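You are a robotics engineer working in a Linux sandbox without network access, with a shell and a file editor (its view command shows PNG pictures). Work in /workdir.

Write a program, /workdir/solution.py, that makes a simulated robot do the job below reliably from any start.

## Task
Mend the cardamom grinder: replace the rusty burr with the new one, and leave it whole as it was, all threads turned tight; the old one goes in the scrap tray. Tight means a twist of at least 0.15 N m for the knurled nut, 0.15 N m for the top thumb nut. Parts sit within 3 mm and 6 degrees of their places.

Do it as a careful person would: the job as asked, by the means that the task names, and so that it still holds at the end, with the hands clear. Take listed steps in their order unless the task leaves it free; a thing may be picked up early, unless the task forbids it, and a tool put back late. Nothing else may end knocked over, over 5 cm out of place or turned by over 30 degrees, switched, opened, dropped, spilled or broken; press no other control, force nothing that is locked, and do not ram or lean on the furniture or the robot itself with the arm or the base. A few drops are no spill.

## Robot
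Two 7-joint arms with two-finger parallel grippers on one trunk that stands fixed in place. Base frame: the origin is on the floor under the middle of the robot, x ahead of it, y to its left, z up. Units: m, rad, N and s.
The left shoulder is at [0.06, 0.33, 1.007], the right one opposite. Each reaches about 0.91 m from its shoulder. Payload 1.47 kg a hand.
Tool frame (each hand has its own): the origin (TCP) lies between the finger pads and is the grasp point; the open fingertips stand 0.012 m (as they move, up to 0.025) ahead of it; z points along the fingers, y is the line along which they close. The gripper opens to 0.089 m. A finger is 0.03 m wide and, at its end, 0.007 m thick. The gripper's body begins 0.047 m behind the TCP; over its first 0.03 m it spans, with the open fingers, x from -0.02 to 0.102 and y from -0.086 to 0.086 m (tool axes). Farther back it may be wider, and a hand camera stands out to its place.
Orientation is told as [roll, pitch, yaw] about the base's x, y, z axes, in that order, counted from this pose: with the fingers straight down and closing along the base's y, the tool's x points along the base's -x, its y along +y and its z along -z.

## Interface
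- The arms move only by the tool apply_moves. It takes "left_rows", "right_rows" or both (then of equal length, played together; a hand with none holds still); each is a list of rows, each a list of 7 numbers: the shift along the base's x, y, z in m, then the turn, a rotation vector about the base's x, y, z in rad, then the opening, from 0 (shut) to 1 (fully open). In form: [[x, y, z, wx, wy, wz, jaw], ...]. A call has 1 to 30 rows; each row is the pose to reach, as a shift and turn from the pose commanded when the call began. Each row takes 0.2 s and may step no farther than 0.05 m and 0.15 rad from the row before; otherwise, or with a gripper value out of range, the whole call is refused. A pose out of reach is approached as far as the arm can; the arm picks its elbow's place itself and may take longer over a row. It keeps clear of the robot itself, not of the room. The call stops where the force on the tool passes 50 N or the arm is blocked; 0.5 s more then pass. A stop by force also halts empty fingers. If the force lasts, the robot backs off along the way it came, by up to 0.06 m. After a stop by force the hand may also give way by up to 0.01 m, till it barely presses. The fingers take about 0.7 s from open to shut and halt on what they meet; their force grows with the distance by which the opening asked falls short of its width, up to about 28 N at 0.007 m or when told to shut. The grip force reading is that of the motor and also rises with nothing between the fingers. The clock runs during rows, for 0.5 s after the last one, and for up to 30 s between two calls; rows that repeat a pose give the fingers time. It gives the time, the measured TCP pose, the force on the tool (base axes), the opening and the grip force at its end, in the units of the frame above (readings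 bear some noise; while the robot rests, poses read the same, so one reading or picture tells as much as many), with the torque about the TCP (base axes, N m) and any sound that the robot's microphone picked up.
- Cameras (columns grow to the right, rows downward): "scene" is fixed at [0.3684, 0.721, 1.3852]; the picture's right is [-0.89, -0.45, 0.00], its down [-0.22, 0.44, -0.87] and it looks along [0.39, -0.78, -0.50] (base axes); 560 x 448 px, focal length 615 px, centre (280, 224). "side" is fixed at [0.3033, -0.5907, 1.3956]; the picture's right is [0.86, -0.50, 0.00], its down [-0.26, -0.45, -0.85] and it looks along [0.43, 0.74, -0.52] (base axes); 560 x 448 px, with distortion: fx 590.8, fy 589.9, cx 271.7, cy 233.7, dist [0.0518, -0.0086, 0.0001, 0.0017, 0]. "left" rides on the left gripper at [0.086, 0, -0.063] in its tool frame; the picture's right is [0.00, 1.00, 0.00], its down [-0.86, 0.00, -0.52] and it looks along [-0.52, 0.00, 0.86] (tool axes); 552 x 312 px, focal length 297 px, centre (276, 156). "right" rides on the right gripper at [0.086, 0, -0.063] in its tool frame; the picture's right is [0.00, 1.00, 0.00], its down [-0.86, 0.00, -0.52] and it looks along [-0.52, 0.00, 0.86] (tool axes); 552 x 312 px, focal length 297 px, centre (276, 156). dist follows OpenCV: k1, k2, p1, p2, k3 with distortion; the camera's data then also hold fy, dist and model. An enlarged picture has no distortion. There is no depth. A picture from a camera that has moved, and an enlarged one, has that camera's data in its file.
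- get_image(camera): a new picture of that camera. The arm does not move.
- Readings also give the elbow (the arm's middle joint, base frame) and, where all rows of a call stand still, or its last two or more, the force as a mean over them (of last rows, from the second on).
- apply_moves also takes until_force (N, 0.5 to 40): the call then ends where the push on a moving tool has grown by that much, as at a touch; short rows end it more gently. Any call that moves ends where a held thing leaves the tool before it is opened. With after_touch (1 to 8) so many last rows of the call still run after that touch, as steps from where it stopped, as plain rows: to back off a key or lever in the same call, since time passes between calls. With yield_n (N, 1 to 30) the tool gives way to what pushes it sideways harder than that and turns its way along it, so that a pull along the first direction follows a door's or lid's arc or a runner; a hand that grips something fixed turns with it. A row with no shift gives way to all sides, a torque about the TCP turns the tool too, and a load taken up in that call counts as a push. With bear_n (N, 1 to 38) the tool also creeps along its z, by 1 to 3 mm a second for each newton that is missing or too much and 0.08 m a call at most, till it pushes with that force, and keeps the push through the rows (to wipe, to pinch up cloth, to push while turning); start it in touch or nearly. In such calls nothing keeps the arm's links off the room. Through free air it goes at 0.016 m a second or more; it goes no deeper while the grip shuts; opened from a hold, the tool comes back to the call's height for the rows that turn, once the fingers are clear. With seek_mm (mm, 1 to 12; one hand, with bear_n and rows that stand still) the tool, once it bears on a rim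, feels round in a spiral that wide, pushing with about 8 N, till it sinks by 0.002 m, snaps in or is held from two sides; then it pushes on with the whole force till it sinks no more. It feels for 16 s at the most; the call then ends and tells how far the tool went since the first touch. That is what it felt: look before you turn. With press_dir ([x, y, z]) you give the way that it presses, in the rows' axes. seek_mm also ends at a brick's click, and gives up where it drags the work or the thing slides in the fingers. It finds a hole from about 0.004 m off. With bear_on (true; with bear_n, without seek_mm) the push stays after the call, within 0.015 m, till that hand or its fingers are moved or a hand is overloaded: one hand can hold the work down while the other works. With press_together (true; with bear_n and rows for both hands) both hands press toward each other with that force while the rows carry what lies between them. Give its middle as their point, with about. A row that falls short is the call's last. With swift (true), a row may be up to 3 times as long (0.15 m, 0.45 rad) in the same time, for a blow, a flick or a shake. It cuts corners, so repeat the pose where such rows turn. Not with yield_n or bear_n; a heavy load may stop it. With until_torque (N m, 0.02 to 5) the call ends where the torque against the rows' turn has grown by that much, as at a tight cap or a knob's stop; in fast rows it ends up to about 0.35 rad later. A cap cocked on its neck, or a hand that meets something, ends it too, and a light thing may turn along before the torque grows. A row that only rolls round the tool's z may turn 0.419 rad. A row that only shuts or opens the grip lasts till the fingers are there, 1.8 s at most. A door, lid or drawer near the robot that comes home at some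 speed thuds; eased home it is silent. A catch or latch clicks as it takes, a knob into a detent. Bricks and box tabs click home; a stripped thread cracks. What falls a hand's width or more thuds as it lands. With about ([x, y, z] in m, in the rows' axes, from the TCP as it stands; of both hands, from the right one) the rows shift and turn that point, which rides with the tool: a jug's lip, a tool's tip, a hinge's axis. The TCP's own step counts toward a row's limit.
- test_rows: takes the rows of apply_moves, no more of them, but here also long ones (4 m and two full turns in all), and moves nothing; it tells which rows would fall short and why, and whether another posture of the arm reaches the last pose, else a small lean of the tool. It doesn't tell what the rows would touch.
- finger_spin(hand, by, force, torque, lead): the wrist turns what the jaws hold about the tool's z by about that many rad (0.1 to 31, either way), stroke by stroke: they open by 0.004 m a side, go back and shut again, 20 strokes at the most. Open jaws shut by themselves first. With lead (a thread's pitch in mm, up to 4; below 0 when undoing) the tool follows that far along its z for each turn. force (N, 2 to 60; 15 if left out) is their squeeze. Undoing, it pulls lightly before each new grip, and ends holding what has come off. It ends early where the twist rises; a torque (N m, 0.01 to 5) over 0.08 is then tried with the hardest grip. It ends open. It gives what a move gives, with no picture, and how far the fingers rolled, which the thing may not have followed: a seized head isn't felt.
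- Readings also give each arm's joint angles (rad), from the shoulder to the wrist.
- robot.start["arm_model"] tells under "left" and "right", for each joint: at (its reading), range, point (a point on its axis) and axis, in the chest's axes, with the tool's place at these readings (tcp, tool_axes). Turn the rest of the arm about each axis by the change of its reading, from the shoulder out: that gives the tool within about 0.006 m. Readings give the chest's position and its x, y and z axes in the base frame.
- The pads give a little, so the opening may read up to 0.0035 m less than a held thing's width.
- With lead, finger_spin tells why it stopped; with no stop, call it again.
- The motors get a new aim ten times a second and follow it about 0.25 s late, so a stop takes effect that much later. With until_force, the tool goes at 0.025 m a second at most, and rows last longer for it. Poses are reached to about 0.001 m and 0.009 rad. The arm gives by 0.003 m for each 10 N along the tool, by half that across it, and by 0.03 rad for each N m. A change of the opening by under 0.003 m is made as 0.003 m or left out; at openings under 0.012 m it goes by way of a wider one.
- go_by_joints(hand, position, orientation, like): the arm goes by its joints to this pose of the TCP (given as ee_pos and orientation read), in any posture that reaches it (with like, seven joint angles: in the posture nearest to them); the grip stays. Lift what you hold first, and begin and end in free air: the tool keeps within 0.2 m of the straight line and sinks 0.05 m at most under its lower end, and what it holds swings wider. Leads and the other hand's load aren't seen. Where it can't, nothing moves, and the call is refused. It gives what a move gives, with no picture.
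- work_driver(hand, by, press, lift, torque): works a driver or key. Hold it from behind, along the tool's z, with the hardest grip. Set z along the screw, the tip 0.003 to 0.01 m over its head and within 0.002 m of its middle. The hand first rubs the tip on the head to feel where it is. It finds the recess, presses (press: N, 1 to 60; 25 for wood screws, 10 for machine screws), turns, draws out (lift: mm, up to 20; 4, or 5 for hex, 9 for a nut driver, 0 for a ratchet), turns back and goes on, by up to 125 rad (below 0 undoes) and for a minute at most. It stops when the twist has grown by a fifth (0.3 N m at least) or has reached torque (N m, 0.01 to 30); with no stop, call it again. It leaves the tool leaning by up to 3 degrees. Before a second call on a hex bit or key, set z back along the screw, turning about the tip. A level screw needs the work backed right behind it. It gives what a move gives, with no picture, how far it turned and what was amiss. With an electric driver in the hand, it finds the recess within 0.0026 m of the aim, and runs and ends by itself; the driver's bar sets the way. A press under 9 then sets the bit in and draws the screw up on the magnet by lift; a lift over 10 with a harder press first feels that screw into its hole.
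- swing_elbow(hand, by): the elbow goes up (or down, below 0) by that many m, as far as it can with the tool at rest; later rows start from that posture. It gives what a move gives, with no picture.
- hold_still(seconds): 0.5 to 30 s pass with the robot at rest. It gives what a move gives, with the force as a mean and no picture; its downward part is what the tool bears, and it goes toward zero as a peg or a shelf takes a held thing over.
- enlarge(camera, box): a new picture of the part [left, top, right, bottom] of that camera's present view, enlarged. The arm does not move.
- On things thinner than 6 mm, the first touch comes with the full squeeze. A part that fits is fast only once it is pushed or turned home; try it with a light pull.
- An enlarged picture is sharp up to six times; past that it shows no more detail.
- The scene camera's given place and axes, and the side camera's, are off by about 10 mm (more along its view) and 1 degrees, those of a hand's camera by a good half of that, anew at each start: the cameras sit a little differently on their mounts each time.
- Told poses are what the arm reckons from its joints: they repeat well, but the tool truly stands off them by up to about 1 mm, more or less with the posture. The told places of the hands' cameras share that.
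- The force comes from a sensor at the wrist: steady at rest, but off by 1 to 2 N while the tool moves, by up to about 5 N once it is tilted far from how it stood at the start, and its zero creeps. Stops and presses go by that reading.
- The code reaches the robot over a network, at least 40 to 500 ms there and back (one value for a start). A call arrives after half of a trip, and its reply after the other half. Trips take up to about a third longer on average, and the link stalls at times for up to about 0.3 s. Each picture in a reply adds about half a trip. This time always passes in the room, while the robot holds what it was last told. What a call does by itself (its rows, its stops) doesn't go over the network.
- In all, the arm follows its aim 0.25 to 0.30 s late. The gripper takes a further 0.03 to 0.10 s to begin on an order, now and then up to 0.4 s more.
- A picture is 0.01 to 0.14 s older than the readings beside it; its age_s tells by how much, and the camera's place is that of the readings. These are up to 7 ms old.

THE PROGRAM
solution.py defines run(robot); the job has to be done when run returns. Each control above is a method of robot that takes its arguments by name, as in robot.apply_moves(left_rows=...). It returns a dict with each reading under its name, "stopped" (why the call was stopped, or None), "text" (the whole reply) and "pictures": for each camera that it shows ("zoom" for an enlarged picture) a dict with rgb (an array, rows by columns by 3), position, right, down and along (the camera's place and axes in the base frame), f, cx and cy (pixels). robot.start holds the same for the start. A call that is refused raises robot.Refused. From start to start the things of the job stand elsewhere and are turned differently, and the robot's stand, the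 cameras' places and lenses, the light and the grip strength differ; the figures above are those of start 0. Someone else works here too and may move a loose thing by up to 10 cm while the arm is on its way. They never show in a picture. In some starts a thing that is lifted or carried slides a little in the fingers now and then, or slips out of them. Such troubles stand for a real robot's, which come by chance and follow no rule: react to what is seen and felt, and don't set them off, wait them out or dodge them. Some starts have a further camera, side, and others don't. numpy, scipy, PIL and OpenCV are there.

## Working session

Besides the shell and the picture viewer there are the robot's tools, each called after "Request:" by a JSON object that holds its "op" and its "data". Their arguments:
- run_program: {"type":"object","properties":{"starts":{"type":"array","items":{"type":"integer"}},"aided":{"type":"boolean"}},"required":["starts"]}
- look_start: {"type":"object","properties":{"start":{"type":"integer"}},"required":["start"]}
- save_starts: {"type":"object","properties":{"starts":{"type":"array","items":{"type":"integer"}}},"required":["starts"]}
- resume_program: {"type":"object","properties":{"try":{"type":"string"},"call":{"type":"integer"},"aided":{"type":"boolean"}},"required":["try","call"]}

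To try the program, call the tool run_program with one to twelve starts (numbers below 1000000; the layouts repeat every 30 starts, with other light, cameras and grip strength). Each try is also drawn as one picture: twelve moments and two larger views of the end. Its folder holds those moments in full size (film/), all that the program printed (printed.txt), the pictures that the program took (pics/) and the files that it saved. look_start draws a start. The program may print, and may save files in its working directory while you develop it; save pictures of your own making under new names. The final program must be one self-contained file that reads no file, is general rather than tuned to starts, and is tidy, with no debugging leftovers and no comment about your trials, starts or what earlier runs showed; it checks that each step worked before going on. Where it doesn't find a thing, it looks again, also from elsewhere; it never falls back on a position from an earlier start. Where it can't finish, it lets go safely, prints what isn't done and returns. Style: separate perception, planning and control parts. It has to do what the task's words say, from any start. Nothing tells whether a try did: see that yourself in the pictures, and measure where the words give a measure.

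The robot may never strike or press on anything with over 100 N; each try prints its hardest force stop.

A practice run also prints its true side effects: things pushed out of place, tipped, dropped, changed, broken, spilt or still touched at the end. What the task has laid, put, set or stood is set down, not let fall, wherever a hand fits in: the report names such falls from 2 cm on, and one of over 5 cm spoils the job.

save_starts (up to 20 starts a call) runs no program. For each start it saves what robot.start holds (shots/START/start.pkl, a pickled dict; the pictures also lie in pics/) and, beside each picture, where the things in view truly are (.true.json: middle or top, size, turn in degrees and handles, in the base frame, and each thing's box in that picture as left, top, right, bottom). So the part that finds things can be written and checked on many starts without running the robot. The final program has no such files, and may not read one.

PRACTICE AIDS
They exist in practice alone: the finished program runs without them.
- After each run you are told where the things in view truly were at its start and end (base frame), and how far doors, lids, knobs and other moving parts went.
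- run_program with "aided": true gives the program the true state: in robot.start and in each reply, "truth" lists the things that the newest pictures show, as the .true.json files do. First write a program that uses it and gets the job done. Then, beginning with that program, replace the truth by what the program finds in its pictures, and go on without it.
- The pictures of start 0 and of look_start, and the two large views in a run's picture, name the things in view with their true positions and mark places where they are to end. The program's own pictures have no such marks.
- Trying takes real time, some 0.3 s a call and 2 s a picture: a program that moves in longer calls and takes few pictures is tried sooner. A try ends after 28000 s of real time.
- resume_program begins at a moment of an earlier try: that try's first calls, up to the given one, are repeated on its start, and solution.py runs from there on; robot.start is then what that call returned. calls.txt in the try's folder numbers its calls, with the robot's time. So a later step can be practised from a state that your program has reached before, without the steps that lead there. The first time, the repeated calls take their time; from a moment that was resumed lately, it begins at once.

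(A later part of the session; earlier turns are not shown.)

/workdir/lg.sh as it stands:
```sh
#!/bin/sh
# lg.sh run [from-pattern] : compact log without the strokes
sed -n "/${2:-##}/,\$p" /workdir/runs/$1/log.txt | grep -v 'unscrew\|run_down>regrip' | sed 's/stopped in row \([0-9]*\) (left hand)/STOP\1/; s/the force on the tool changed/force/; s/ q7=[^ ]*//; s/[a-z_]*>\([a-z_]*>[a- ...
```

```bash
cd /workdir; ./lg.sh 016_start1 '## remove crank' | grep -v 'stack e=' | head -150
```

```text
## remove crank call 43
 ~ thumb nut e=[-.9 -1. -.5] yaw=-35.9/84.0 tilt=.0/0 
44 t=109.3 sight_on_shaft>travel r8 p=[.6641 .0949 .9452] F=[.1 -.1 -.2] Mz=-.01 w=.0367 
45 pic11 remove>take_off>sight_on_shaft
 track sup=.88 n=515
 track sup=1.00 n=70
 ~ body e=[-.3 -.7 -.9] yaw=-59.6/-6.0 tilt=.1/0 
46 t=11.5 take_off>reach_down r1 p=[.6632 .0943 .943] F=[.2 .0 -.1] Mz=-.01 w=.0367 
47 t=113.3 reach_down>lower r11 p=[.6636 .0946 .9106] F=[.2 .1 .1] Mz=.0 w=.0367 
48 t=114.5 take_off>shut_on r1 p=[.6636 .0945 .9109] F=[-.1 .1 .2] Mz=.0 w=.0219 crank[.664 .064 .894]y-89t6 
 ~ load crank [-.1 . 26.4] e=[-.4 -1.9 1.9] yaw=-88.7/-89.0 tilt=4.3/6
49 t=115.8 remove>take_off r3 p=[.6631 .0946 .9373] F=[.4 -.1 -.9] Mz=.0 w=.0219 crank[.664 .064 .92]y-89t6 
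 plan_parking {'crank': ([.76 .171] .0) 'grinding ring': ([.6 .201] -.31) 'hopper': ([.61 -.048] -.63) 'knurled nut': ([.72 .211] .31)}
50 t=119.9 set_down>travel r13 p=[.7385 .172 .8258] F=[.6 .2 -.6] Mz=.0 w=.0219 crank[.771 .173 .811]y0t2 cpu=.7
51 pic12 remove>park>set_down
 track sup=.98 n=88
 ground_looks True
 ~ load crank [-.9 -.2 28.1] e=[ .3 -.9 -.1] yaw=-.2/.0 tilt=1.9/2
52 t=121.6 set_down>travel r3 p=[.7583 .1724 .7768] F=[.2 .2 -.8] Mz=.0 w=.0219 crank[.79 .173 .763]y0t1 
53 t=123.5 set_down>lower r6 p=[.7591 .1718 .7652] F=[.6 .1 .1] Mz=-.01 w=.0219 crank[.791 .172 .752]y0t0 STOP6: force 
54 t=124.6 let_go>open r1 p=[.7583 .1726 .7654] F=[.2 .1 -.2] Mz=.0 w=.0352 
 ~ crank e=[ .3 -1. -.8] yaw=-.3/.0 tilt=.0/0 
55 t=125.7 set_down>rise r2 p=[.7578 .1725 .8147] F=[.2 .1 -.6] Mz=-.01 w=.0352 
56 pic13 remove>park>set_down
 track sup=.99 n=76
## remove knurled nut call 56
 ~ crank e=[-.2 -1.3 -.6] yaw=-.1/.0 tilt=.1/0 
57 t=127.8 sight_on_shaft>travel r5 p=[.6627 .095 .9442] F=[.2 .2 -.3] Mz=.0 w=.0461 
58 pic14 remove>take_off>sight_on_shaft
 track sup=.90 n=534
 track sup=.84 n=86
 ~ body e=[ .1 -1. -.5] yaw=-59.7/-6.0 tilt=.1/0 
59 t=129.1 take_off>reach_down r2 p=[.6634 .0954 .9095] F=[.5 .1 -.1] Mz=.0 w=.0461 
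60 t=13.8 reach_down>lower r5 p=[.6634 .0951 .8968] F=[.3 .3 -.1] Mz=.0 w=.0461 
 ~ load knurled nut [ .1 -.6 26. ] e=[ .1 -2. .1] yaw=13.5/-132.0 tilt=.0/0
78 t=199.4 remove>take_off r3 p=[.6637 .096 .9366] F=[.3 .3 -1.2] Mz=-.01 w=.0337 d nut[.664 .097 .915]y-132t0 
 plan_parking {'grinding ring': ([.61 -.048] -.0) 'hopper': ([.72 .241] -.0) 'knurled nut': ([.6 .271] .0)}
79 t=204.4 set_down>travel r19 p=[.5803 .2721 .8251] F=[.1 .3 -.9] Mz=-.01 w=.0337 d nut[.58 .272 .803]y97t0 
80 pic15 remove>park>set_down
 track sup=.87 n=92
 ground_looks True
 ~ load knurled nut [-.4 -. 27.1] e=[-.6 -1.5 -1.4] yaw=.2/97.0 tilt=.4/0
81 t=206.0 set_down>travel r3 p=[.6021 .2711 .7768] F=[.0 .6 -.8] Mz=-.01 w=.0337 d nut[.602 .272 .755]y98t0 
82 t=207.9 set_down>lower r6 p=[.6016 .2719 .7639] F=[.0 .1 -.2] Mz=.0 w=.0337 d nut[.602 .272 .742]y98t0 STOP6: force 
83 t=209.0 let_go>open r1 p=[.6016 .2719 .7638] F=[.1 .3 -.1] Mz=.0 w=.0456 
 ~ knurled nut e=[-1.3 -.7 -.8] yaw=.3/98.0 tilt=.0/0 
84 t=21.1 set_down>rise r2 p=[.6011 .2725 .8129] F=[.1 .4 -.6] Mz=-.01 w=.0456 
85 pic16 remove>park>set_down
 track sup=.95 n=92
## remove hopper call 85
 ~ knurled nut e=[-.9 -.9 -.7] yaw=.3/98.0 tilt=.1/0 
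86 t=213.6 sight_on_shaft>travel r9 p=[.6635 .095 .9449] F=[.3 .3 -.4] Mz=.0 w=.0328 
87 pic17 remove>take_off>sight_on_shaft
 track sup=.89 n=542
 track sup=.95 n=245
 ~ body e=[-.3 -1.8 -.7] yaw=-59.6/-6.0 tilt=.1/0 
88 t=215.7 take_off>reach_down r2 p=[.6637 .0943 .9005] F=[.3 .3 -.4] Mz=-.01 w=.0328 
89 t=218.0 reach_down>lower r8 p=[.6638 .0947 .8787] F=[.2 .4 -.5] Mz=.01 w=.0328 
90 t=219.2 take_off>shut_on r1 p=[.6636 .0947 .8785] F=[.3 .0 -.2] Mz=-.02 w=.0201 
 ~ load hopper [-.5 .1 65.4] e=[-.2 -1.7 -.7] yaw=12.4/-6.0 tilt=.1/0
91 t=221.7 remove>take_off r9 p=[.6633 .0952 .9755] F=[.4 .4 -2.0] Mz=-.01 w=.0201 opper[.663 .096 .939]y-60t0 
 plan_parking {'grinding ring': ([.61 -.048] -.0) 'hopper': ([.72 .241] -.0)}
92 t=225.0 set_down>travel r11 p=[.7015 .2422 .8647] F=[.3 .1 -1.6] Mz=.0 w=.0201 opper[.701 .243 .828]y0t0 
93 pic18 remove>park>set_down
 track sup=.95 n=110
 ground_looks True
 ~ load hopper [-.4 -.1 65.7] e=[-.4 -.7 -.6] yaw=-179.9/.0 tilt=.0/0
94 t=226.6 set_down>travel r3 p=[.7217 .2418 .815] F=[.2 .3 -1.5] Mz=-.01 w=.0201 opper[.721 .242 .778]y0t0 
95 t=228.7 set_down>lower r6 p=[.7223 .2415 .8023] F=[-.2 .2 -.1] Mz=.01 w=.0201 opper[.722 .242 .766]y0t0 STOP6: force 
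96 t=229.8 let_go>open r1 p=[.7208 .2412 .8024] F=[.3 .2 -.3] Mz=-.01 w=.0325 opper[.721 .242 .766]y0t0 
 ~ hopper e=[ .5 -1.5 -.8] yaw=179.9/.0 tilt=.0/0 
97 t=23.9 set_down>rise r2 p=[.721 .242 .8524] F=[.1 .4 -.9] Mz=-.01 w=.0325 
98 pic19 remove>park>set_down
 track sup=.98 n=247
## remove grinding ring call 98
 ~ hopper e=[ .2 -1.2 -.7] yaw=-18.0/.0 tilt=.1/0 
99 t=233.3 sight_on_shaft>travel r7 p=[.6591 .0963 .9459] F=[.3 .5 .1] Mz=-.05 w=.0585 
100 pic20 remove>take_off>sight_on_shaft
 track sup=.88 n=465
 track sup=.98 n=92
 ~ body e=[ . -1.2 -.6] yaw=-59.6/-6.0 tilt=.0/0 
101 t=234.9 take_off>reach_down r3 p=[.6608 .097 .8592] F=[.3 .7 .2] Mz=-.08 w=.0585 
102 t=236.6 reach_down>lower r5 p=[.6601 .097 .8451] F=[.4 .5 .1] Mz=-.06 w=.0585 
103 t=238.4 take_off>shut_on r1 p=[.6602 .097 .8453] F=[.4 .8 .0] Mz=-.07 w=.0456 ring[.664 .096 .816]y-60t0 
 ~ load grinding ring [-2.7 -.6 32.7] e=[-.9 -1.2 .2] yaw=-21.3/-6.0 tilt=.1/0
104 t=24.9 remove>take_off r9 p=[.6606 .0974 .9493] F=[.5 .6 -2.0] Mz=-.07 w=.0456 ring[.664 .096 .92]y-60t0 
 plan_parking {'grinding ring': ([.61 -.048] -.0)}
105 t=244.5 set_down>travel r10 p=[.588 -.0465 .8377] F=[.7 .7 -1.8] Mz=-.06 w=.0456 ring[.592 -.046 .808]y-38t0 
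106 pic21 remove>park>set_down
 track sup=.95 n=92
 ground_looks True
 ~ load grinding ring [-22. .2 33.1] e=[-.9 -1.6 . ] yaw=.2/-38.0 tilt=1.5/0
107 t=246.8 set_down>travel r3 p=[.6062 -.0473 .7892] F=[.7 .7 -1.8] Mz=-.08 w=.0456 ring[.611 -.047 .76]y-38t2 
108 t=248.7 set_down>lower r6 p=[.6062 -.047 .7772] F=[1.1 .5 -.2] Mz=-.08 w=.0452 ring[.611 -.047 .748]y-38t0 STOP6: force 
109 t=249.8 let_go>open r1 p=[.6062 -.0469 .7771] F=[.6 .9 -.1] Mz=-.09 w=.0588 
 ~ grinding ring e=[-.9 -1.3 -.8] yaw=.1/-38.0 tilt=.0/0 
110 t=251.0 set_down>rise r2 p=[.6052 -.0474 .8266] F=[.7 .8 -.4] Mz=-.08 w=.0588 
111 pic22 remove>park>set_down
 track sup=1.00 n=92
## scrap rusty burr call 111
 ~ grinding ring e=[-.7 -1.1 -.5] yaw=.1/-38.0 tilt=.1/0 
112 t=253.9 sight_on_shaft>travel r6 p=[.6582 .0966 .9446] F=[.5 .7 .0] Mz=-.08 w=.0308 
113 pic23 scrap>take_off>sight_on_shaft
 track sup=.91 n=362
 track sup=.96 n=48
 ~ body e=[-.1 -1.7 -.8] yaw=-59.7/-6.0 tilt=.0/0 
114 t=256.2 take_off>reach_down r3 p=[.6589 .0974 .869] F=[.6 .5 -.1] Mz=-.07 w=.0308 
115 t=257.9 reach_down>lower r5 p=[.6589 .0975 .8545] F=[.5 .8 .1] Mz=-.08 w=.0308 
116 t=259.2 take_off>shut_on r1 p=[.6588 .0975 .8545] F=[.6 .5 .0] Mz=-.08 w=.018 burr[.664 .096 .821]y-59t0 
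 ~ load rusty burr [-26.9 .5 42. ] e=[-1.1 -1.6 -1. ] yaw=-21.4/-59.0 tilt=.4/0
117 t=261.6 scrap>take_off r9 p=[.6583 .0975 .9596] F=[.5 .7 -.9] Mz=-.08 w=.018 burr[.663 .096 .925]y-59t0 
 plan_scrapping Spot(foot=array([ .7088 -.1104 .7402]) heading=-.6283185307179585)
118 t=264.6 set_down>travel r11 p=[.689 -.0938 .8518] F=[.2 1.0 -.8] Mz=-.09 w=.018 burr[.694 -.097 .818]y-74t0 
119 pic24 scrap>set_down
 track sup=.93 n=59
 ground_looks True
 ~ load rusty burr [-27.7 .2 42.8] e=[-.3 -.9 -1.9] yaw=-35.9/-74.0 tilt=.5/1
120 t=266.1 set_down>travel r3 p=[.7058 -.1057 .8046] F=[.4 .6 -.5] Mz=-.07 w=.018 burr[.711 -.109 .771]y-74t1 
121 t=268.1 set_down>lower r6 p=[.706 -.1057 .7907] F=[.4 .5 .3] Mz=-.06 w=.0177 burr[.711 -.109 .757]y-74t1 STOP6: force 
122 t=269.1 let_go>open r1 p=[.7059 -.1056 .7906] F=[.2 .8 .1] Mz=-.08 w=.0313 burr[.711 -.108 .756]y-74t0 
 ~ rusty burr e=[-1.1 -2.2 -. ] yaw=-35.9/-74.0 tilt=.0/0 
123 t=27.4 set_down>rise r2 p=[.7053 -.1052 .8411] F=[.6 .5 .1] Mz=-.07 w=.0313 
124 pic25 scrap>set_down
 track sup=1.00 n=59
## fit new burr call 124
 ~ rusty burr e=[-1. -2. -.2] yaw=-35.9/-74.0 tilt=.1/0 
125 t=272.8 pick_up>travel r7 p=[.7911 .0696 .8389] F=[.5 .3 1.9] Mz=-.03 w=.0313 
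126 t=273.6 pick_up>travel r1 p=[.7896 .0708 .8312] F=[.6 .6 .3] Mz=-.02 w=.0313 
127 pic26 fit>pick_up
 track sup=.93 n=59
 ~ new burr e=[-.7 -1.5 -.3] yaw=-28.6/7.0 tilt=.3/0 
128 t=275.1 pick_up>reach_down r2 p=[.7912 .0693 .7986] F=[.3 .3 -.4] Mz=-.01 w=.0313 
129 t=276.8 reach_down>lower r5 p=[.7911 .0692 .7848] F=[.3 .5 -.2] Mz=-.02 w=.0313 
130 t=278.1 pick_up>shut_on r1 p=[.7912 .0692 .7849] F=[.3 .4 -.4] Mz=-.01 w=.0177 burr[.791 .07 .753]y70t0 
 ~ load new burr [-11. -1. 44.3] e=[-.7 -1.5 -1.3] yaw=-28.6/7.0 tilt=.3/0
131 t=279.5 fit>pick_up r4 p=[.7911 .0693 .8344] F=[.1 .5 -1.5] Mz=-.02 w=.0177 burr[.791 .07 .802]y70t0 
 plan_parking {'new burr': ([.6 .192] -.31)}
132 t=283.5 set_down>travel r16 p=[.581 .1972 .8453] F=[.4 .4 -.9] Mz=-.02 w=.0177 burr[.58 .198 .813]y81t1 
133 t=284.4 set_down>travel r1 p=[.5826 .199 .8472] F=[.3 .6 -1.1] Mz=-.03 w=.0177 burr[.582 .199 .815]y81t0 
134 pic27 fit>park>set_down
 track sup=.81 n=59
 ground_looks True
 ~ load new burr [-13.3 .3 47.6] e=[-.9 -1.1 -1.9] yaw=-17.9/81.0 tilt=1.0/0
135 t=285.9 set_down>travel r3 p=[.602 .1927 .7981] F=[.5 .6 -.7] Mz=-.03 w=.0177 burr[.602 .193 .766]y81t1 
136 t=287.9 set_down>lower r6 p=[.6022 .1925 .7849] F=[.6 .3 -.5] Mz=-.01 w=.0177 burr[.602 .193 .753]y81t0 STOP6: force 
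137 t=289.0 let_go>open r1 p=[.6021 .1925 .7849] F=[.5 .5 -.6] Mz=-.03 w=.0308 burr[.602 .193 .752]y81t0 
 ~ new burr e=[-1. -1.6 -. ] yaw=-17.9/81.0 tilt=.0/0 
138 t=29.1 set_down>rise r2 p=[.6019 .1925 .8345] F=[.3 .7 -.5] Mz=-.03 w=.0308 
139 pic28 fit>park>set_down
 track sup=.95 n=59
```

```bash
cd /workdir; sed -i 's|s/0\\./\\./g|s/\\([^0-9]\\)0\\./\\1./g|' lg.sh; ./lg.sh 016_start1 '^139 pic28' 150 | head -130
```

```text
139 pic28 fit>park>set_down
 track sup=.95 n=59
 ~ new burr e=[-.7 -1.3 -.1] yaw=-17.9/81.0 tilt=.1/0 
140 t=291.9 pick_up>travel r4 p=[.5965 .1942 .8361] F=[.4 1.0 -.3] Mz=-.1 w=.0308 
141 pic29 fit>pick_up
 track sup=1.00 n=59
 ~ new burr e=[-.7 -1. -.1] yaw=-17.9/81.0 tilt=.1/0 
142 t=293.2 pick_up>reach_down r2 p=[.5975 .194 .8005] F=[.7 .4 -.2] Mz=-.05 w=.0308 
143 t=294.9 reach_down>lower r5 p=[.5969 .194 .7863] F=[.5 .9 -.1] Mz=-.11 w=.0308 
144 t=296.3 pick_up>shut_on r1 p=[.5969 .194 .7863] F=[.5 .9 .0] Mz=-.09 w=.0177 
 ~ load new burr [-26.4 -.1 41.7] e=[-.7 -1. -.1] yaw=-17.9/81.0 tilt=.1/0
145 t=297.8 fit>pick_up r4 p=[.597 .1949 .8365] F=[.5 .9 -.9] Mz=-.1 w=.0177 burr[.602 .194 .803]y81t0 
146 t=301.1 put_on>travel r9 p=[.6597 .0976 .9611] F=[.6 1.1 -.6] Mz=-.1 w=.0177 burr[.664 .096 .927]y78t0 
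147 pic30 fit>put_on
 track sup=.92 n=59
 track sup=.95 n=201
 ~ body e=[ .1 -2.1 -.6] yaw=-59.7/-60.0 tilt=.0/0 
 ~ load new burr [-27.2 -.2 42.1] e=[ . -1.3 -.6] yaw=-21.3/78.0 tilt=.0/0
148 t=302.4 fit>put_on r1 p=[.6588 .0965 .9569] F=[.4 1.0 -.5] Mz=-.1 w=.0177 burr[.664 .095 .923]y78t1 
149 t=309.8 put_on>lower r30 p=[.6587 .0967 .8668] F=[.4 .9 -.5] Mz=-.09 w=.0177 burr[.664 .095 .833]y78t0 
150 t=311.9 put_on>lower r5 p=[.6588 .0968 .8542] F=[.6 .8 .4] Mz=-.09 w=.0177 burr[.664 .095 .821]y79t0 STOP5: force 
151 t=312.9 let_go>open r1 p=[.6588 .0968 .8541] F=[.5 .8 .0] Mz=-.08 w=.0308 burr[.664 .095 .82]y79t0 
 ~ new burr stack e=[-.9 -1.1 .2] yaw=-21.3/79.0 tilt=.0/0 [ . . 68.]
152 t=314.4 fit>rise r4 p=[.6579 .0961 .9468] F=[.5 .9 .0] Mz=-.1 w=.0308 
153 t=315.3 sight_on_shaft>travel r1 p=[.6586 .0967 .9452] F=[.5 .8 -.2] Mz=-.08 w=.0308 
154 pic31 fit>sight_on_shaft
 track sup=.91 n=366
 track sup=1.00 n=48
## fit grinding ring call 154
 ~ body e=[-. -1.9 -.6] yaw=-59.7/-60.0 tilt=.0/0 
 ~ new burr stack e=[-.8 -1.2 -.7] yaw=-21.3/79.0 tilt=.1/0 [ .4 . 67.1]
155 t=316.5 travel>rise r1 p=[.6583 .0967 .946] F=[.6 .8 -.2] Mz=-.09 w=.0308 
156 t=319.0 pick_up>travel r5 p=[.6077 -.046 .8337] F=[.9 .9 -.2] Mz=-.08 w=.058 
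157 pic32 fit>pick_up
 track sup=1.00 n=92
 ~ grinding ring e=[-1.1 -1.3 -.6] yaw=.1/-38.0 tilt=.2/0 
158 t=321.1 pick_up>reach_down r2 p=[.6062 -.0485 .789] F=[.7 1.1 -.2] Mz=-.11 w=.058 
159 t=322.7 reach_down>lower r5 p=[.6057 -.0483 .7758] F=[.8 1.0 -.3] Mz=-.1 w=.058 
160 t=324.3 pick_up>shut_on r1 p=[.6057 -.0481 .7756] F=[.8 .9 -.2] Mz=-.09 w=.0452 ring[.611 -.047 .748]y-39t0 
 ~ load grinding ring [-19.7 -.9 33.1] e=[-1.1 -1.3 -.6] yaw=.1/-39.0 tilt=.2/0
161 t=325.8 fit>pick_up r4 p=[.6063 -.0476 .8255] F=[.8 1.0 -2.0] Mz=-.09 w=.0452 ring[.611 -.047 .798]y-39t0 
162 t=329.3 put_on>travel r10 p=[.6588 .0941 .9498] F=[.3 1.0 -1.7] Mz=-.1 w=.0452 ring[.663 .093 .922]y-61t0 
163 pic33 fit>put_on
 track sup=.88 n=92
 track sup=.80 n=348
 ~ body e=[-.1 -2. -.5] yaw=-59.6/-60.0 tilt=.0/0 
 ~ load grinding ring [-20.1 -.2 32.7] e=[-.5 -1.5 -. ] yaw=-21.3/-61.0 tilt=1.5/0
164 t=331.2 fit>put_on r1 p=[.6576 .0964 .9452] F=[.3 .8 -1.7] Mz=-.08 w=.0452 ring[.663 .095 .918]y-61t2 
165 t=337.9 put_on>lower r30 p=[.6589 .0974 .8549] F=[.7 1.1 -1.6] Mz=-.11 w=.0452 ring[.664 .096 .828]y-61t1 
166 t=339.8 put_on>lower r5 p=[.6591 .0967 .8434] F=[.6 1.1 .2] Mz=-.09 w=.0452 ring[.664 .095 .816]y-61t1 STOP5: force 
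167 t=340.9 let_go>open r1 p=[.6583 .0972 .8435] F=[.6 .9 .0] Mz=-.1 w=.0588 ring[.664 .095 .816]y-61t0 
 ~ grinding ring stack e=[-1.1 -1. -.5] yaw=-21.2/-61.0 tilt=.0/0 [ . . 68.]
168 t=342.0 fit>rise r2 p=[.658 .0965 .8767] F=[.6 .8 .0] Mz=-.09 w=.0588 
169 t=343.8 sight_on_shaft>travel r2 p=[.6597 .097 .9436] F=[.3 .9 -.1] Mz=-.09 w=.0588 
170 pic34 fit>sight_on_shaft
 track sup=.86 n=470
 track sup=.92 n=120
## fit hopper call 170
 ~ body e=[-.1 -2. -.7] yaw=-59.7/-60.0 tilt=.0/0 
 ~ grinding ring stack e=[-.4 -1.1 1. ] yaw=-21.1/-61.0 tilt=1.7/0 [ .3 .8 69.7]
171 t=346.2 pick_up>travel r7 p=[.7217 .2416 .8529] F=[.4 .3 -.4] Mz=.0 w=.0328 
172 pic35 fit>pick_up
 track sup=.96 n=248
 ~ hopper e=[-.1 -1. -1. ] yaw=179.9/.0 tilt=.0/0 
173 t=348.1 pick_up>reach_down r1 p=[.7213 .2413 .8255] F=[.4 .6 -.6] Mz=-.01 w=.0328 
174 t=350.5 reach_down>lower r8 p=[.7213 .2413 .8038] F=[.5 .4 -.2] Mz=.0 w=.0328 
175 t=352.3 pick_up>shut_on r1 p=[.7214 .2413 .8037] F=[.2 .8 1.2] Mz=.0 w=.0201 
 ~ load hopper [-.3 -.1 66. ] e=[-.1 -1. -1. ] yaw=179.9/.0 tilt=.0/0
176 t=353.8 fit>pick_up r4 p=[.7209 .2417 .8526] F=[.3 .4 -2.2] Mz=-.01 w=.0201 opper[.721 .242 .815]y0t0 
177 t=356.8 put_on>travel r11 p=[.6628 .0944 .9789] F=[.3 .6 -2.2] Mz=.0 w=.0201 opper[.663 .094 .941]y-60t0 
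178 pic36 fit>put_on
 track sup=.97 n=135
 track sup=.80 n=365
 ~ body e=[-. -1.9 -.5] yaw=-59.6/-60.0 tilt=.0/0 
 ~ load hopper [-.2 -.2 66.9] e=[-.1 -.9 -.2] yaw=119.9/-60.0 tilt=.6/1
179 t=358.0 fit>put_on r1 p=[.662 .0952 .9736] F=[.4 .5 -1.6] Mz=-.01 w=.0201 opper[.662 .095 .936]y-60t1 
180 t=364.6 put_on>lower r30 p=[.6626 .0955 .8853] F=[1.0 .4 -1.9] Mz=-.01 w=.0201 opper[.663 .095 .848]y-60t0 
181 t=366.2 put_on>lower r3 p=[.6633 .0949 .8797] F=[.6 .3 -.4] Mz=-.01 w=.0201 opper[.663 .095 .842]y-60t0 STOP3: force 
182 t=367.3 let_go>open r1 p=[.6624 .0955 .8799] F=[.5 .6 -.4] Mz=.0 w=.0325 
 ~ hopper stack e=[ . -.9 -.5] yaw=120.1/-60.0 tilt=.0/0 [ . . 76.]
183 t=368.6 fit>rise r3 p=[.6625 .0952 .9421] F=[.4 .4 -.7] Mz=-.01 w=.0325 
184 t=369.4 sight_on_shaft>travel r1 p=[.6625 .095 .9444] F=[.4 .4 -.5] Mz=-.01 w=.0325 
185 pic37 fit>sight_on_shaft
 track sup=.86 n=539
 track sup=.98 n=243
## fit knurled nut call 185
 ~ body e=[ . -2. -.7] yaw=-59.6/-60.0 tilt=.2/0 
 ~ hopper stack e=[-.4 -1.4 -.6] yaw=120.2/-60.0 tilt=.1/0 [ .1 -.3 76.1]
186 t=372.3 pick_up>travel r9 p=[.6014 .2723 .8312] F=[.2 .2 -.4] Mz=-.01 w=.0456 
187 pic38 fit>pick_up
 track sup=.98 n=92
 ~ knurled nut e=[-1. -1.1 -.7] yaw=.3/98.0 tilt=.1/0 
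188 t=373.6 pick_up>reach_down r2 p=[.6016 .272 .7758] F=[.5 .5 .0] Mz=.0 w=.0456 
189 t=375.2 reach_down>lower r5 p=[.601 .2721 .7624] F=[.5 .5 -.5] Mz=.0 w=.0456 
190 t=376.8 pick_up>shut_on r1 p=[.6011 .2721 .7627] F=[.6 .8 -.3] Mz=.0 w=.0337 
 ~ load knurled nut [-.1 .3 26. ] e=[-1. -1.1 -.7] yaw=.3/98.0 tilt=.1/0
191 t=378.3 fit>pick_up r4 p=[.6009 .2719 .813] F=[.5 .5 -1.2] Mz=-.01 w=.0337 d nut[.601 .272 .792]y98t0 
192 t=381.5 put_on>travel r12 p=[.6633 .0953 .9371] F=[.4 .5 -1.3] Mz=.0 w=.0337 d nut[.664 .095 .917]y76t0 
193 pic39 fit>put_on
 track sup=.82 n=92
 track sup=.88 n=457
 ~ body e=[ .2 -1.8 -.8] yaw=-59.8/-60.0 tilt=.2/0 
 ~ load knurled nut [-.3 -. 26.2] e=[-1.3 -.6 -1.9] yaw=-21.5/76.0 tilt=.5/0
194 t=382.6 fit>put_on r1 p=[.6633 .0957 .9328] F=[.5 .7 -1.0] Mz=-.01 w=.0337 d nut[.664 .096 .912]y76t1 
195 t=385.6 put_on>lower r11 p=[.6632 .0951 .9044] F=[.1 .4 -.4] Mz=.0 w=.0316 body[.664 .095 .82]y-60t0 burr[.663 .095 .82]y79t0 ring[.663 .095 .816]
196 t=387.8 put_on>start_thread r8 p=[.6635 .0955 .9042] F=[.3 .7 -.5] Mz=-.01 w=.0316 d nut[.664 .095 .883]y35t0 
197 t=388.9 let_go>open r1 p=[.6635 .0954 .9042] F=[.3 .4 -.2] Mz=-.01 w=.0461 
 ~ knurled nut stack e=[-1.2 -1.1 -.3] yaw=-78.4/35.0 tilt=.2/0 [ . . 141.5]
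198 t=389.9 fit>screw_home r1 p=[.6636 .0957 .903] F=[.4 .4 -.3] Mz=-.01 w=.0461 
200 t=397.1 screw_home>run_down r14 p=[.6638 .0951 .9026] F=[.4 -.2 -.3] Mz=-.02 w=.0332 d nut[.664 .095 .882]y82t0 
202 t=405.7 screw_home>run_down r14 p=[.6635 .0948 .9012] F=[.1 1.0 -.4] Mz=-.03 w=.034 d nut[.664 .095 .881]y134t0 
204 t=415.4 screw_home>run_down r14 p=[.664 .0948 .8997] F=[.5 .2 -.5] Mz=.02 w=.034 d nut[.664 .095 .88]y-174t0 
206 t=424.4 screw_home>run_down r14 p=[.6638 .0949 .8989] F=[.8 .3 -.5] Mz=.02 w=.0332 d nut[.664 .095 .879]y-122t0 
208 t=432.9 screw_home>run_down r14 p=[.664 .0951 .8985] F=[.7 .1 -.5] Mz=-.04 w=.0316 d nut[.664 .095 .878]y-64t0 
210 t=441.6 screw_home>run_down r14 p=[.6634 .0949 .8975] F=[.6 .5 -.3] Mz=.02 w=.0328 d nut[.664 .095 .877]y-13t0 
212 t=448.7 screw_home>run_down r8 p=[.6635 .0949 .8963] F=[-.1 1.0 -.6] Mz=-.03 w=.0337 d nut[.664 .095 .876]y169t0 
213 t=451.9 screw_home>run_down r21 p=[.6638 .095 .896] F=[.3 .7 -.6] Mz=-.09 w=.0332 d nut[.664 .095 .876]y90t0 STOP13: the torque grew by the amount
 ~ knurled nut stack e=[-1.2 -1.1 -.8] yaw=-59.8/90.0 tilt=.2/0 [ . . 134.]
214 t=453.0 tighten>open r1 p=[.6638 .095 .8961] F=[.5 .5 -.6] Mz=-.01 w=.0432 
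215 t=455.0 regrip>shut_on r4 p=[.6637 .0949 .8964] F=[.3 .5 -.2] Mz=.07 w=.0332 
216 t=456.3 screw_home>tighten r3 p=[.6637 .0949 .8964] F=[-.3 .4 -.9] Mz=.27 w=.0332 d nut[.664 .095 .876]y86t0 
217 t=457.5 screw_home>tighten r3 p=[.6637 .0949 .8964] F=[.3 -.1 -.8] Mz=.4 w=.0332 d nut[.664 .095 .876]y84t0 
218 t=458.6 screw_home>open r1 p=[.6637 .0949 .8964] F=[.4 .3 -.8] Mz=.0 w=.0464 
The knurled nut is tight: .28 N m.
219 t=459.7 fit>rise r2 p=[.6638 .095 .9405] F=[.6 .2 -.5] Mz=.0 w=.0464 
220 t=462.2 sight_on_shaft>travel r9 p=[.6636 .0945 .9443] F=[.7 .6 -.6] Mz=-.01 w=.0464 
221 pic40 fit>sight_on_shaft
 track sup=.82 n=538
 track sup=.87 n=86
## fit crank call 221
```

```bash
cd /workdir && wc -l src/*.py && cat src/10_geometry.py src/20_models.py
```

```text
  108 src/10_geometry.py
  243 src/20_models.py
  150 src/30_edges.py
  229 src/32_finding.py
  253 src/40_planning.py
  234 src/50_control.py
  462 src/60_job.py
 1679 total
"""Mend the cardamom grinder: take it apart, scrap the rusty burr, build it up round the new one.

The left arm does the work and its hand camera does the seeing. The file has five parts:
geometry and the models of the things, perception, planning, control, and the job itself.
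Units are m, rad, N and s, except in the tables of shapes, which are in mm.
"""
from collections import namedtuple
from copy import copy

import cv2
import numpy as np
from scipy.optimize import least_squares
from scipy.spatial.transform import Rotation

# ======================================================================================
# Geometry
# ======================================================================================

MM = 0.001
UP = np.array([0.0, 0.0, 1.0])


def wrap(angle):
    return (angle + np.pi) % (2 * np.pi) - np.pi


def level(angle):
    """The level unit vector with this heading."""
    return np.array([np.cos(angle), np.sin(angle), 0.0])


def turn(vector):
    """The rotation matrix of a rotation vector."""
    return Rotation.from_rotvec(vector).as_matrix()


def span(low, high, step):
    """Evenly spaced values from low to high, at most a step apart."""
    return np.linspace(low, high, int(np.ceil((high - low) / step - 1e-9)) + 1)


def lattice(x, y, z):
    return np.stack(np.meshgrid(x, y, z, indexing='ij'), -1).reshape(-1, 3)


def apart(a, b):
    """The level distance between two points."""
    return float(np.hypot(a[0] - b[0], a[1] - b[1]))


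class Frame:
    """A place and orientation. Frames chain with *, the outer one first."""

    def __init__(self, p=(0.0, 0.0, 0.0), R=np.eye(3)):
        self.p, self.R = np.array(p, float), np.array(R, float)

    @classmethod
    def upright(cls, p, yaw=0.0):
        return cls(p, turn(UP * yaw))

    def __mul__(self, inner):
        return Frame(self.out(inner.p), self.R @ inner.R)

    def inverse(self):
        return Frame(-self.p @ self.R, self.R.T)

    def out(self, points):
        return points @ self.R.T + self.p

    def into(self, points):
        return (points - self.p) @ self.R

    def moved(self, shift=(0.0, 0.0, 0.0), spin=(0.0, 0.0, 0.0)):
        """This frame shifted, and turned about its own origin, both in outer axes."""
        return Frame(self.p + shift, turn(spin) @ self.R)

    @property
    def yaw(self):
        return float(np.arctan2(self.R[1, 0], self.R[0, 0]))

    @property
    def tilt(self):
        return float(np.arccos(np.clip(self.R[2, 2], -1, 1)))


class Pose(namedtuple('Pose', 'p heading lean')):
    """A pose of the tool whose jaws close along a level line.

    The camera stands out towards the heading; with a lean the fingers point that way too.
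    """

    @property
    def frame(self):
        ahead = level(self.heading)
        x = np.cos(self.lean) * ahead + np.sin(self.lean) * UP
        z = np.sin(self.lean) * ahead - np.cos(self.lean) * UP
        return Frame(self.p, np.column_stack([x, np.cross(z, x), z]))

    def shifted(self, shift):
        return self._replace(p=self.p + shift)

    def at_height(self, z):
        return self.shifted(UP * (z - self.p[2]))

    def towards(self, other, share):
        return Pose(*(a + (b - a) * share for a, b in zip(self, other)))


# ======================================================================================
# Models of the things
# ======================================================================================

class Lathe:
    """A solid of revolution about an upright axis.

    Its profile is a closed line of (radius, height) corners. The corners listed as rims show
    as circles; the sides that begin at the corners listed as flanks show in outline.
    """
    CELL = 0.25 * MM

    def __init__(self, profile, rims=(), flanks=(), at=(0, 0)):
        self.profile = np.array(profile, float) * MM
        self.rims, self.flanks = rims, flanks
        self.at = np.array([*at, 0.0]) * MM
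        self.centred = not self.at.any()
        radius, top = self.profile.max(0)
        self.low = self.at + [-radius, -radius, self.profile[:, 1].min()]
        self.high = self.at + [radius, radius, top]
        section = np.zeros((int(top / self.CELL) + 3, int(1.5 * radius / self.CELL) + 3), np.uint8)
        cv2.fillPoly(section, [np.round(self.profile / self.CELL).astype(np.int32)], 1)
        self.section = cv2.erode(section, np.ones((5, 5), np.uint8))
        self.surface = np.vstack([self.at + circle(r, int(8 + 600 * r), z) for r, z in self.profile])

    def holds(self, points):
        """Which points within the solid's bounds lie in it."""
        r = np.hypot(points[..., 0] - self.at[0], points[..., 1] - self.at[1])
        row, column = (points[..., 2] / self.CELL).astype(int), (r / self.CELL).astype(int)
        return self.section[row, column] > 0

    def edges(self, eye):
        """Points on the edges that an eye there may see, and the edges' directions."""
        for r, z in self.profile[list(self.rims)]:
            out = circle(1.0, int(12 + 1800 * r))
            yield self.at + r * out + z * UP, np.cross(UP, out)
        x, y, height = eye - self.at
        for i in self.flanks:
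            (r0, z0), (r1, z1) = self.profile[i:i + 2]
            cosine = (r0 + (r1 - r0) / (z1 - z0) * (height - z0)) / max(np.hypot(x, y), 1e-6)
            for side in (-1, 1) if abs(cosine) < 1 else ():
                out = level(np.arctan2(y, x) + side * np.arccos(cosine))
                yield straight_edge(self.at + r0 * out + z0 * UP, self.at + r1 * out + z1 * UP)


class Block:
    """A box. The sides of its top that run along the named axes show as edges."""
    centred = False

    def __init__(self, x, y, z, shows=''):
        self.low, self.high = np.array([x, y, z], float).T * MM
        self.shows = shows
        points = lattice(*(span(a, b, 0.01) for a, b in zip(self.low, self.high)))
        self.surface = points[~self.holds(points)]

    def holds(self, points):
        return np.all((points > self.low + 0.4 * MM) & (points < self.high - 0.4 * MM), -1)

    def edges(self, eye):
        (x0, y0, _), (x1, y1, z) = self.low, self.high
        sides = {'x': [((x0, y, z), (x1, y, z)) for y in (y0, y1)],
                 'y': [((x, y0, z), (x, y1, z)) for x in (x0, x1)]}
        for axis in self.shows:
            for a, b in sides[axis]:
                yield straight_edge(np.array(a), np.array(b))


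def circle(radius, count, z=0.0):
    angles = np.linspace(0, 2 * np.pi, count, endpoint=False)
    return np.column_stack([radius * np.cos(angles), radius * np.sin(angles), np.full(count, z)])


def straight_edge(a, b):
    length = np.linalg.norm(b - a)
    count = int(3 + 300 * length)
    shares = (np.arange(count)[:, None] + 0.5) / count
    return a + (b - a) * shares, np.tile((b - a) / length, (count, 1))


def surface_of(solids):
    return np.vstack([solid.surface for solid in solids])


Thing = namedtuple('Thing', 'solids frame')


class Part:
    """A part of the grinder. Its frame lies at its foot, on the axis of its bore.

    seat: the height of its foot when fitted.  width: what the jaws close on.
    grip: the fingertips' height over its foot.  leans: the tool's leans that serve at the shaft.
    face: a circle (radius, height) on its top that shows its colour, which is warm or grey.
    period: the turn after which it looks the same, 0 if it is round.
    pitch: its thread's, 0 if it has none.  twist: the torque to tighten it with.
    """

    def __init__(self, name, solids, seat, width, grip, face, warm,
                 leans=(0.0,), period=0.0, pitch=0.0, twist=0.0):
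        self.name, self.solids, self.warm, self.leans = name, solids, warm, leans
        self.seat, self.width, self.grip, self.pitch = np.array([seat, width, grip, pitch]) * MM
        self.period, self.twist = period, twist
        self.face = circle(face[0] * MM, 8, face[1] * MM)
        self.surface = surface_of(solids)
        self.height = self.surface[:, 2].max()
        self.radius = np.hypot(*self.surface[:, :2].T).max()
        self.opening = self.width + 0.013

    def at(self, frame):
        return [Thing(self.solids, frame)]


BODY = [
    Block((-68, 68), (-68, 68), (0, 12)),
    Block((-59.7, 59.7), (-59.7, 59.7), (12, 67.2), shows='xy'),
    *(Lathe([(0, 68), (3.5, 68), (3.5, 69.1), (0, 69.1)], rims=[2], at=(x, y))
      for x in (-47.8, 47.8) for y in (-47.8, 47.8)),
    Lathe([(24.8, 68), (30.8, 68), (30.8, 76.6), (24.8, 76.6)], rims=[2, 3]),
    Lathe([(0, 68), (4.1, 68), (4, 142), (2.75, 143), (3.1, 164), (2, 166), (0, 166)],
          rims=[5], flanks=[1, 3])]
PLATE_HALF, PLATE_TOP, SHAFT_TOP = 0.060, 0.068, 0.166
THREAD_TURNS = 6
TIGHT = 0.15

BURR = [Lathe([(4.3, 0), (14, 0), (8.6, 21), (9, 31.6), (4.3, 31.6)], rims=[3, 4], flanks=[2])]
RUSTY_BURR, NEW_BURR = (
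    Part(name, BURR, seat=68, width=18, grip=21.5, face=(6.6, 31.6), warm=warm, leans=(0.66,))
    for name, warm in (('rusty burr', True), ('new burr', False)))
RING = Part(
    'grinding ring',
    [Lathe([(16, 0), (22.7, 0), (22.5, 21), (21.9, 22), (16.2, 22)], rims=[1, 3, 4], flanks=[1])],
    seat=68, width=45.5, grip=12, face=(19, 22), warm=False, leans=(0.66,))
HOPPER = Part(
    'hopper',
    [Lathe([(24, 0), (27, 0), (27, 14), (42.9, 50), (39.8, 50), (24, 14)], rims=[3, 4]),
     Lathe([(4.5, 38), (9.9, 38), (10, 57.8), (4.5, 57.8)], rims=[2, 3], flanks=[1]),
     Block((-37, 37), (-1.9, 1.9), (38, 45.7), shows='x')],
    seat=76, width=20, grip=40, face=(41.3, 50), warm=True, leans=(0.0, 0.15, 0.3), period=np.pi)
KNURLED_NUT = Part(
    'knurled nut',
    [Lathe([(4.3, 0), (17.1, 0), (17, 9.8), (4.3, 9.8)], rims=[1, 2, 3], flanks=[1])],
    seat=134, width=33, grip=1.5, face=(11, 9.8), warm=False, pitch=1.25, twist=0.26)
CRANK = Part(
    'crank',
    [Lathe([(3.25, 0), (11, 0), (11, 11.8), (3.25, 11.8)], rims=[2, 3]),
     Block((10, 69), (-5.6, 5.6), (0, 3.3), shows='x'),
     Lathe([(0, 3), (4, 3), (4, 8), (8.8, 11), (8.8, 27), (6, 30), (0, 30)],
           flanks=[3], at=(63, 0))],
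    seat=144, width=22, grip=1.8, face=(7, 11.8), warm=False, period=2 * np.pi)
THUMB_NUT = Part(
    'thumb nut',
    [Lathe([(0, 0), (12.1, 0), (12, 15), (5, 21), (0, 21)], rims=[1, 2, 3], flanks=[1])],
    seat=156, width=24, grip=1.8, face=(4, 21), warm=True, pitch=1.0, twist=0.22)
ABOVE_BURR = [RING, HOPPER, KNURLED_NUT, CRANK, THUMB_NUT]

TRAY = [Block((-55, 55), (-45, 45), (0, 4)),
        *(Block((-55, 55), y, (0, 22)) for y in ((-45, -41), (41, 45))),
        *(Block(x, (-45, 45), (0, 22)) for x in ((-55, -51), (51, 55)))]
TRAY_INSIDE, TRAY_FLOOR = np.array([0.051, 0.041]), 0.004
MAT_THICKNESS = 0.012
SOMETHING = [Lathe([(0, 0), (45, 0), (45, 45), (0, 45)])]

HAND = [Block((-20, 20), (-65, 65), (-77, -46)),
        Block((-38, 38), (-58, 58), (-150, -77)),
        Block((-64, -38), (-25, 25), (-120, -73)),
        Block((66, 106), (-25, 25), (-85, -45)),
        Block((38, 75), (-12, 12), (-125, -73)),
        Block((-45, 45), (-45, 45), (-280, -150)),
        Block((-110, -45), (-80, 80), (-280, -215))]
CAMERA_IN_TOOL = Frame((0.0862, 0.0, -0.0631),
                       [[0.0, -0.856, -0.517], [1.0, 0.0, 0.0], [0.0, -0.517, 0.856]])
SHOULDER = np.array([0.06, 0.33, 1.007])
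FULL_OPENING = 0.089


def finger_reach(opening):
    """How far the fingertips stand ahead of the TCP; they swing on an arc."""
    return np.sqrt(0.055 ** 2 - (0.0355 - (FULL_OPENING - opening) / 2) ** 2) - 0.030


def finger_solids(opening):
    """The two fingers in the tool frame."""
    tip, pad = finger_reach(opening) / MM, opening / 2 / MM
    steps = [(15, 8, (tip - 20, tip)), (15, 22, (tip - 45, tip - 20)),
             (18, max(40, 60 - pad), (-50, tip - 45))]
    return [Block((-half, half), sorted((side * pad, side * (pad + thick))), z)
            for half, thick, z in steps for side in (-1, 1)]


def within(frame, half_sizes, points):
    """Which points lie over the rectangle round this frame."""
    return np.all(np.abs(frame.into(points)[..., :2]) < half_sizes, -1)


class Scene:
    """What is known of where the things are."""

    def __init__(self):
        self.mat = self.mat_halves = self.tray = self.body = None
        self.stack = {part: Frame(UP * part.seat) for part in (RUSTY_BURR, *ABOVE_BURR)}
        self.loose = {}
        self.surprises = []

    def place_of(self, part):
        return self.body * self.stack[part] if part in self.stack else self.loose[part]

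    def forget(self, part):
        self.stack.pop(part, None)
        self.loose.pop(part, None)

    def grinder(self, body, without=()):
        """The body, put at this frame, and the parts on its shaft."""
        return [Thing(BODY, body)] + [Thing(part.solids, body * frame)
                                      for part, frame in self.stack.items() if part not in without]

    def strewn(self, without=()):
        """The things that are not on the grinder's shaft."""
        tray = [Thing(TRAY, self.tray)] if self.tray else []
        return tray + [Thing(part.solids, frame)
                       for part, frame in self.loose.items() if part not in without]

    def obstacles(self, without=()):
        """The things, and room for something unknown wherever the ground looked wrong."""
        return self.things(without) + [Thing(SOMETHING, Frame(place)) for place in self.surprises]

    def things(self, without=()):
        return self.grinder(self.body, without) + self.strewn(without)

    def on_mat(self, points, margin=0.0):
        return within(self.mat, self.mat_halves - margin, points)

    def in_tray(self, points, margin=0.0):
        return within(self.tray, TRAY_INSIDE - margin, points)

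    def grounded(self, points):
        """These points, put on whatever level surface lies there."""
        height = np.where(self.on_mat(points), 0.0, -MAT_THICKNESS)
        if self.tray:
            height[self.in_tray(points)] = TRAY_FLOOR
        if self.body:
            height[within(self.body, PLATE_HALF, points)] = PLATE_TOP
        return np.column_stack([points[:, :2], self.mat.p[2] + height])
```

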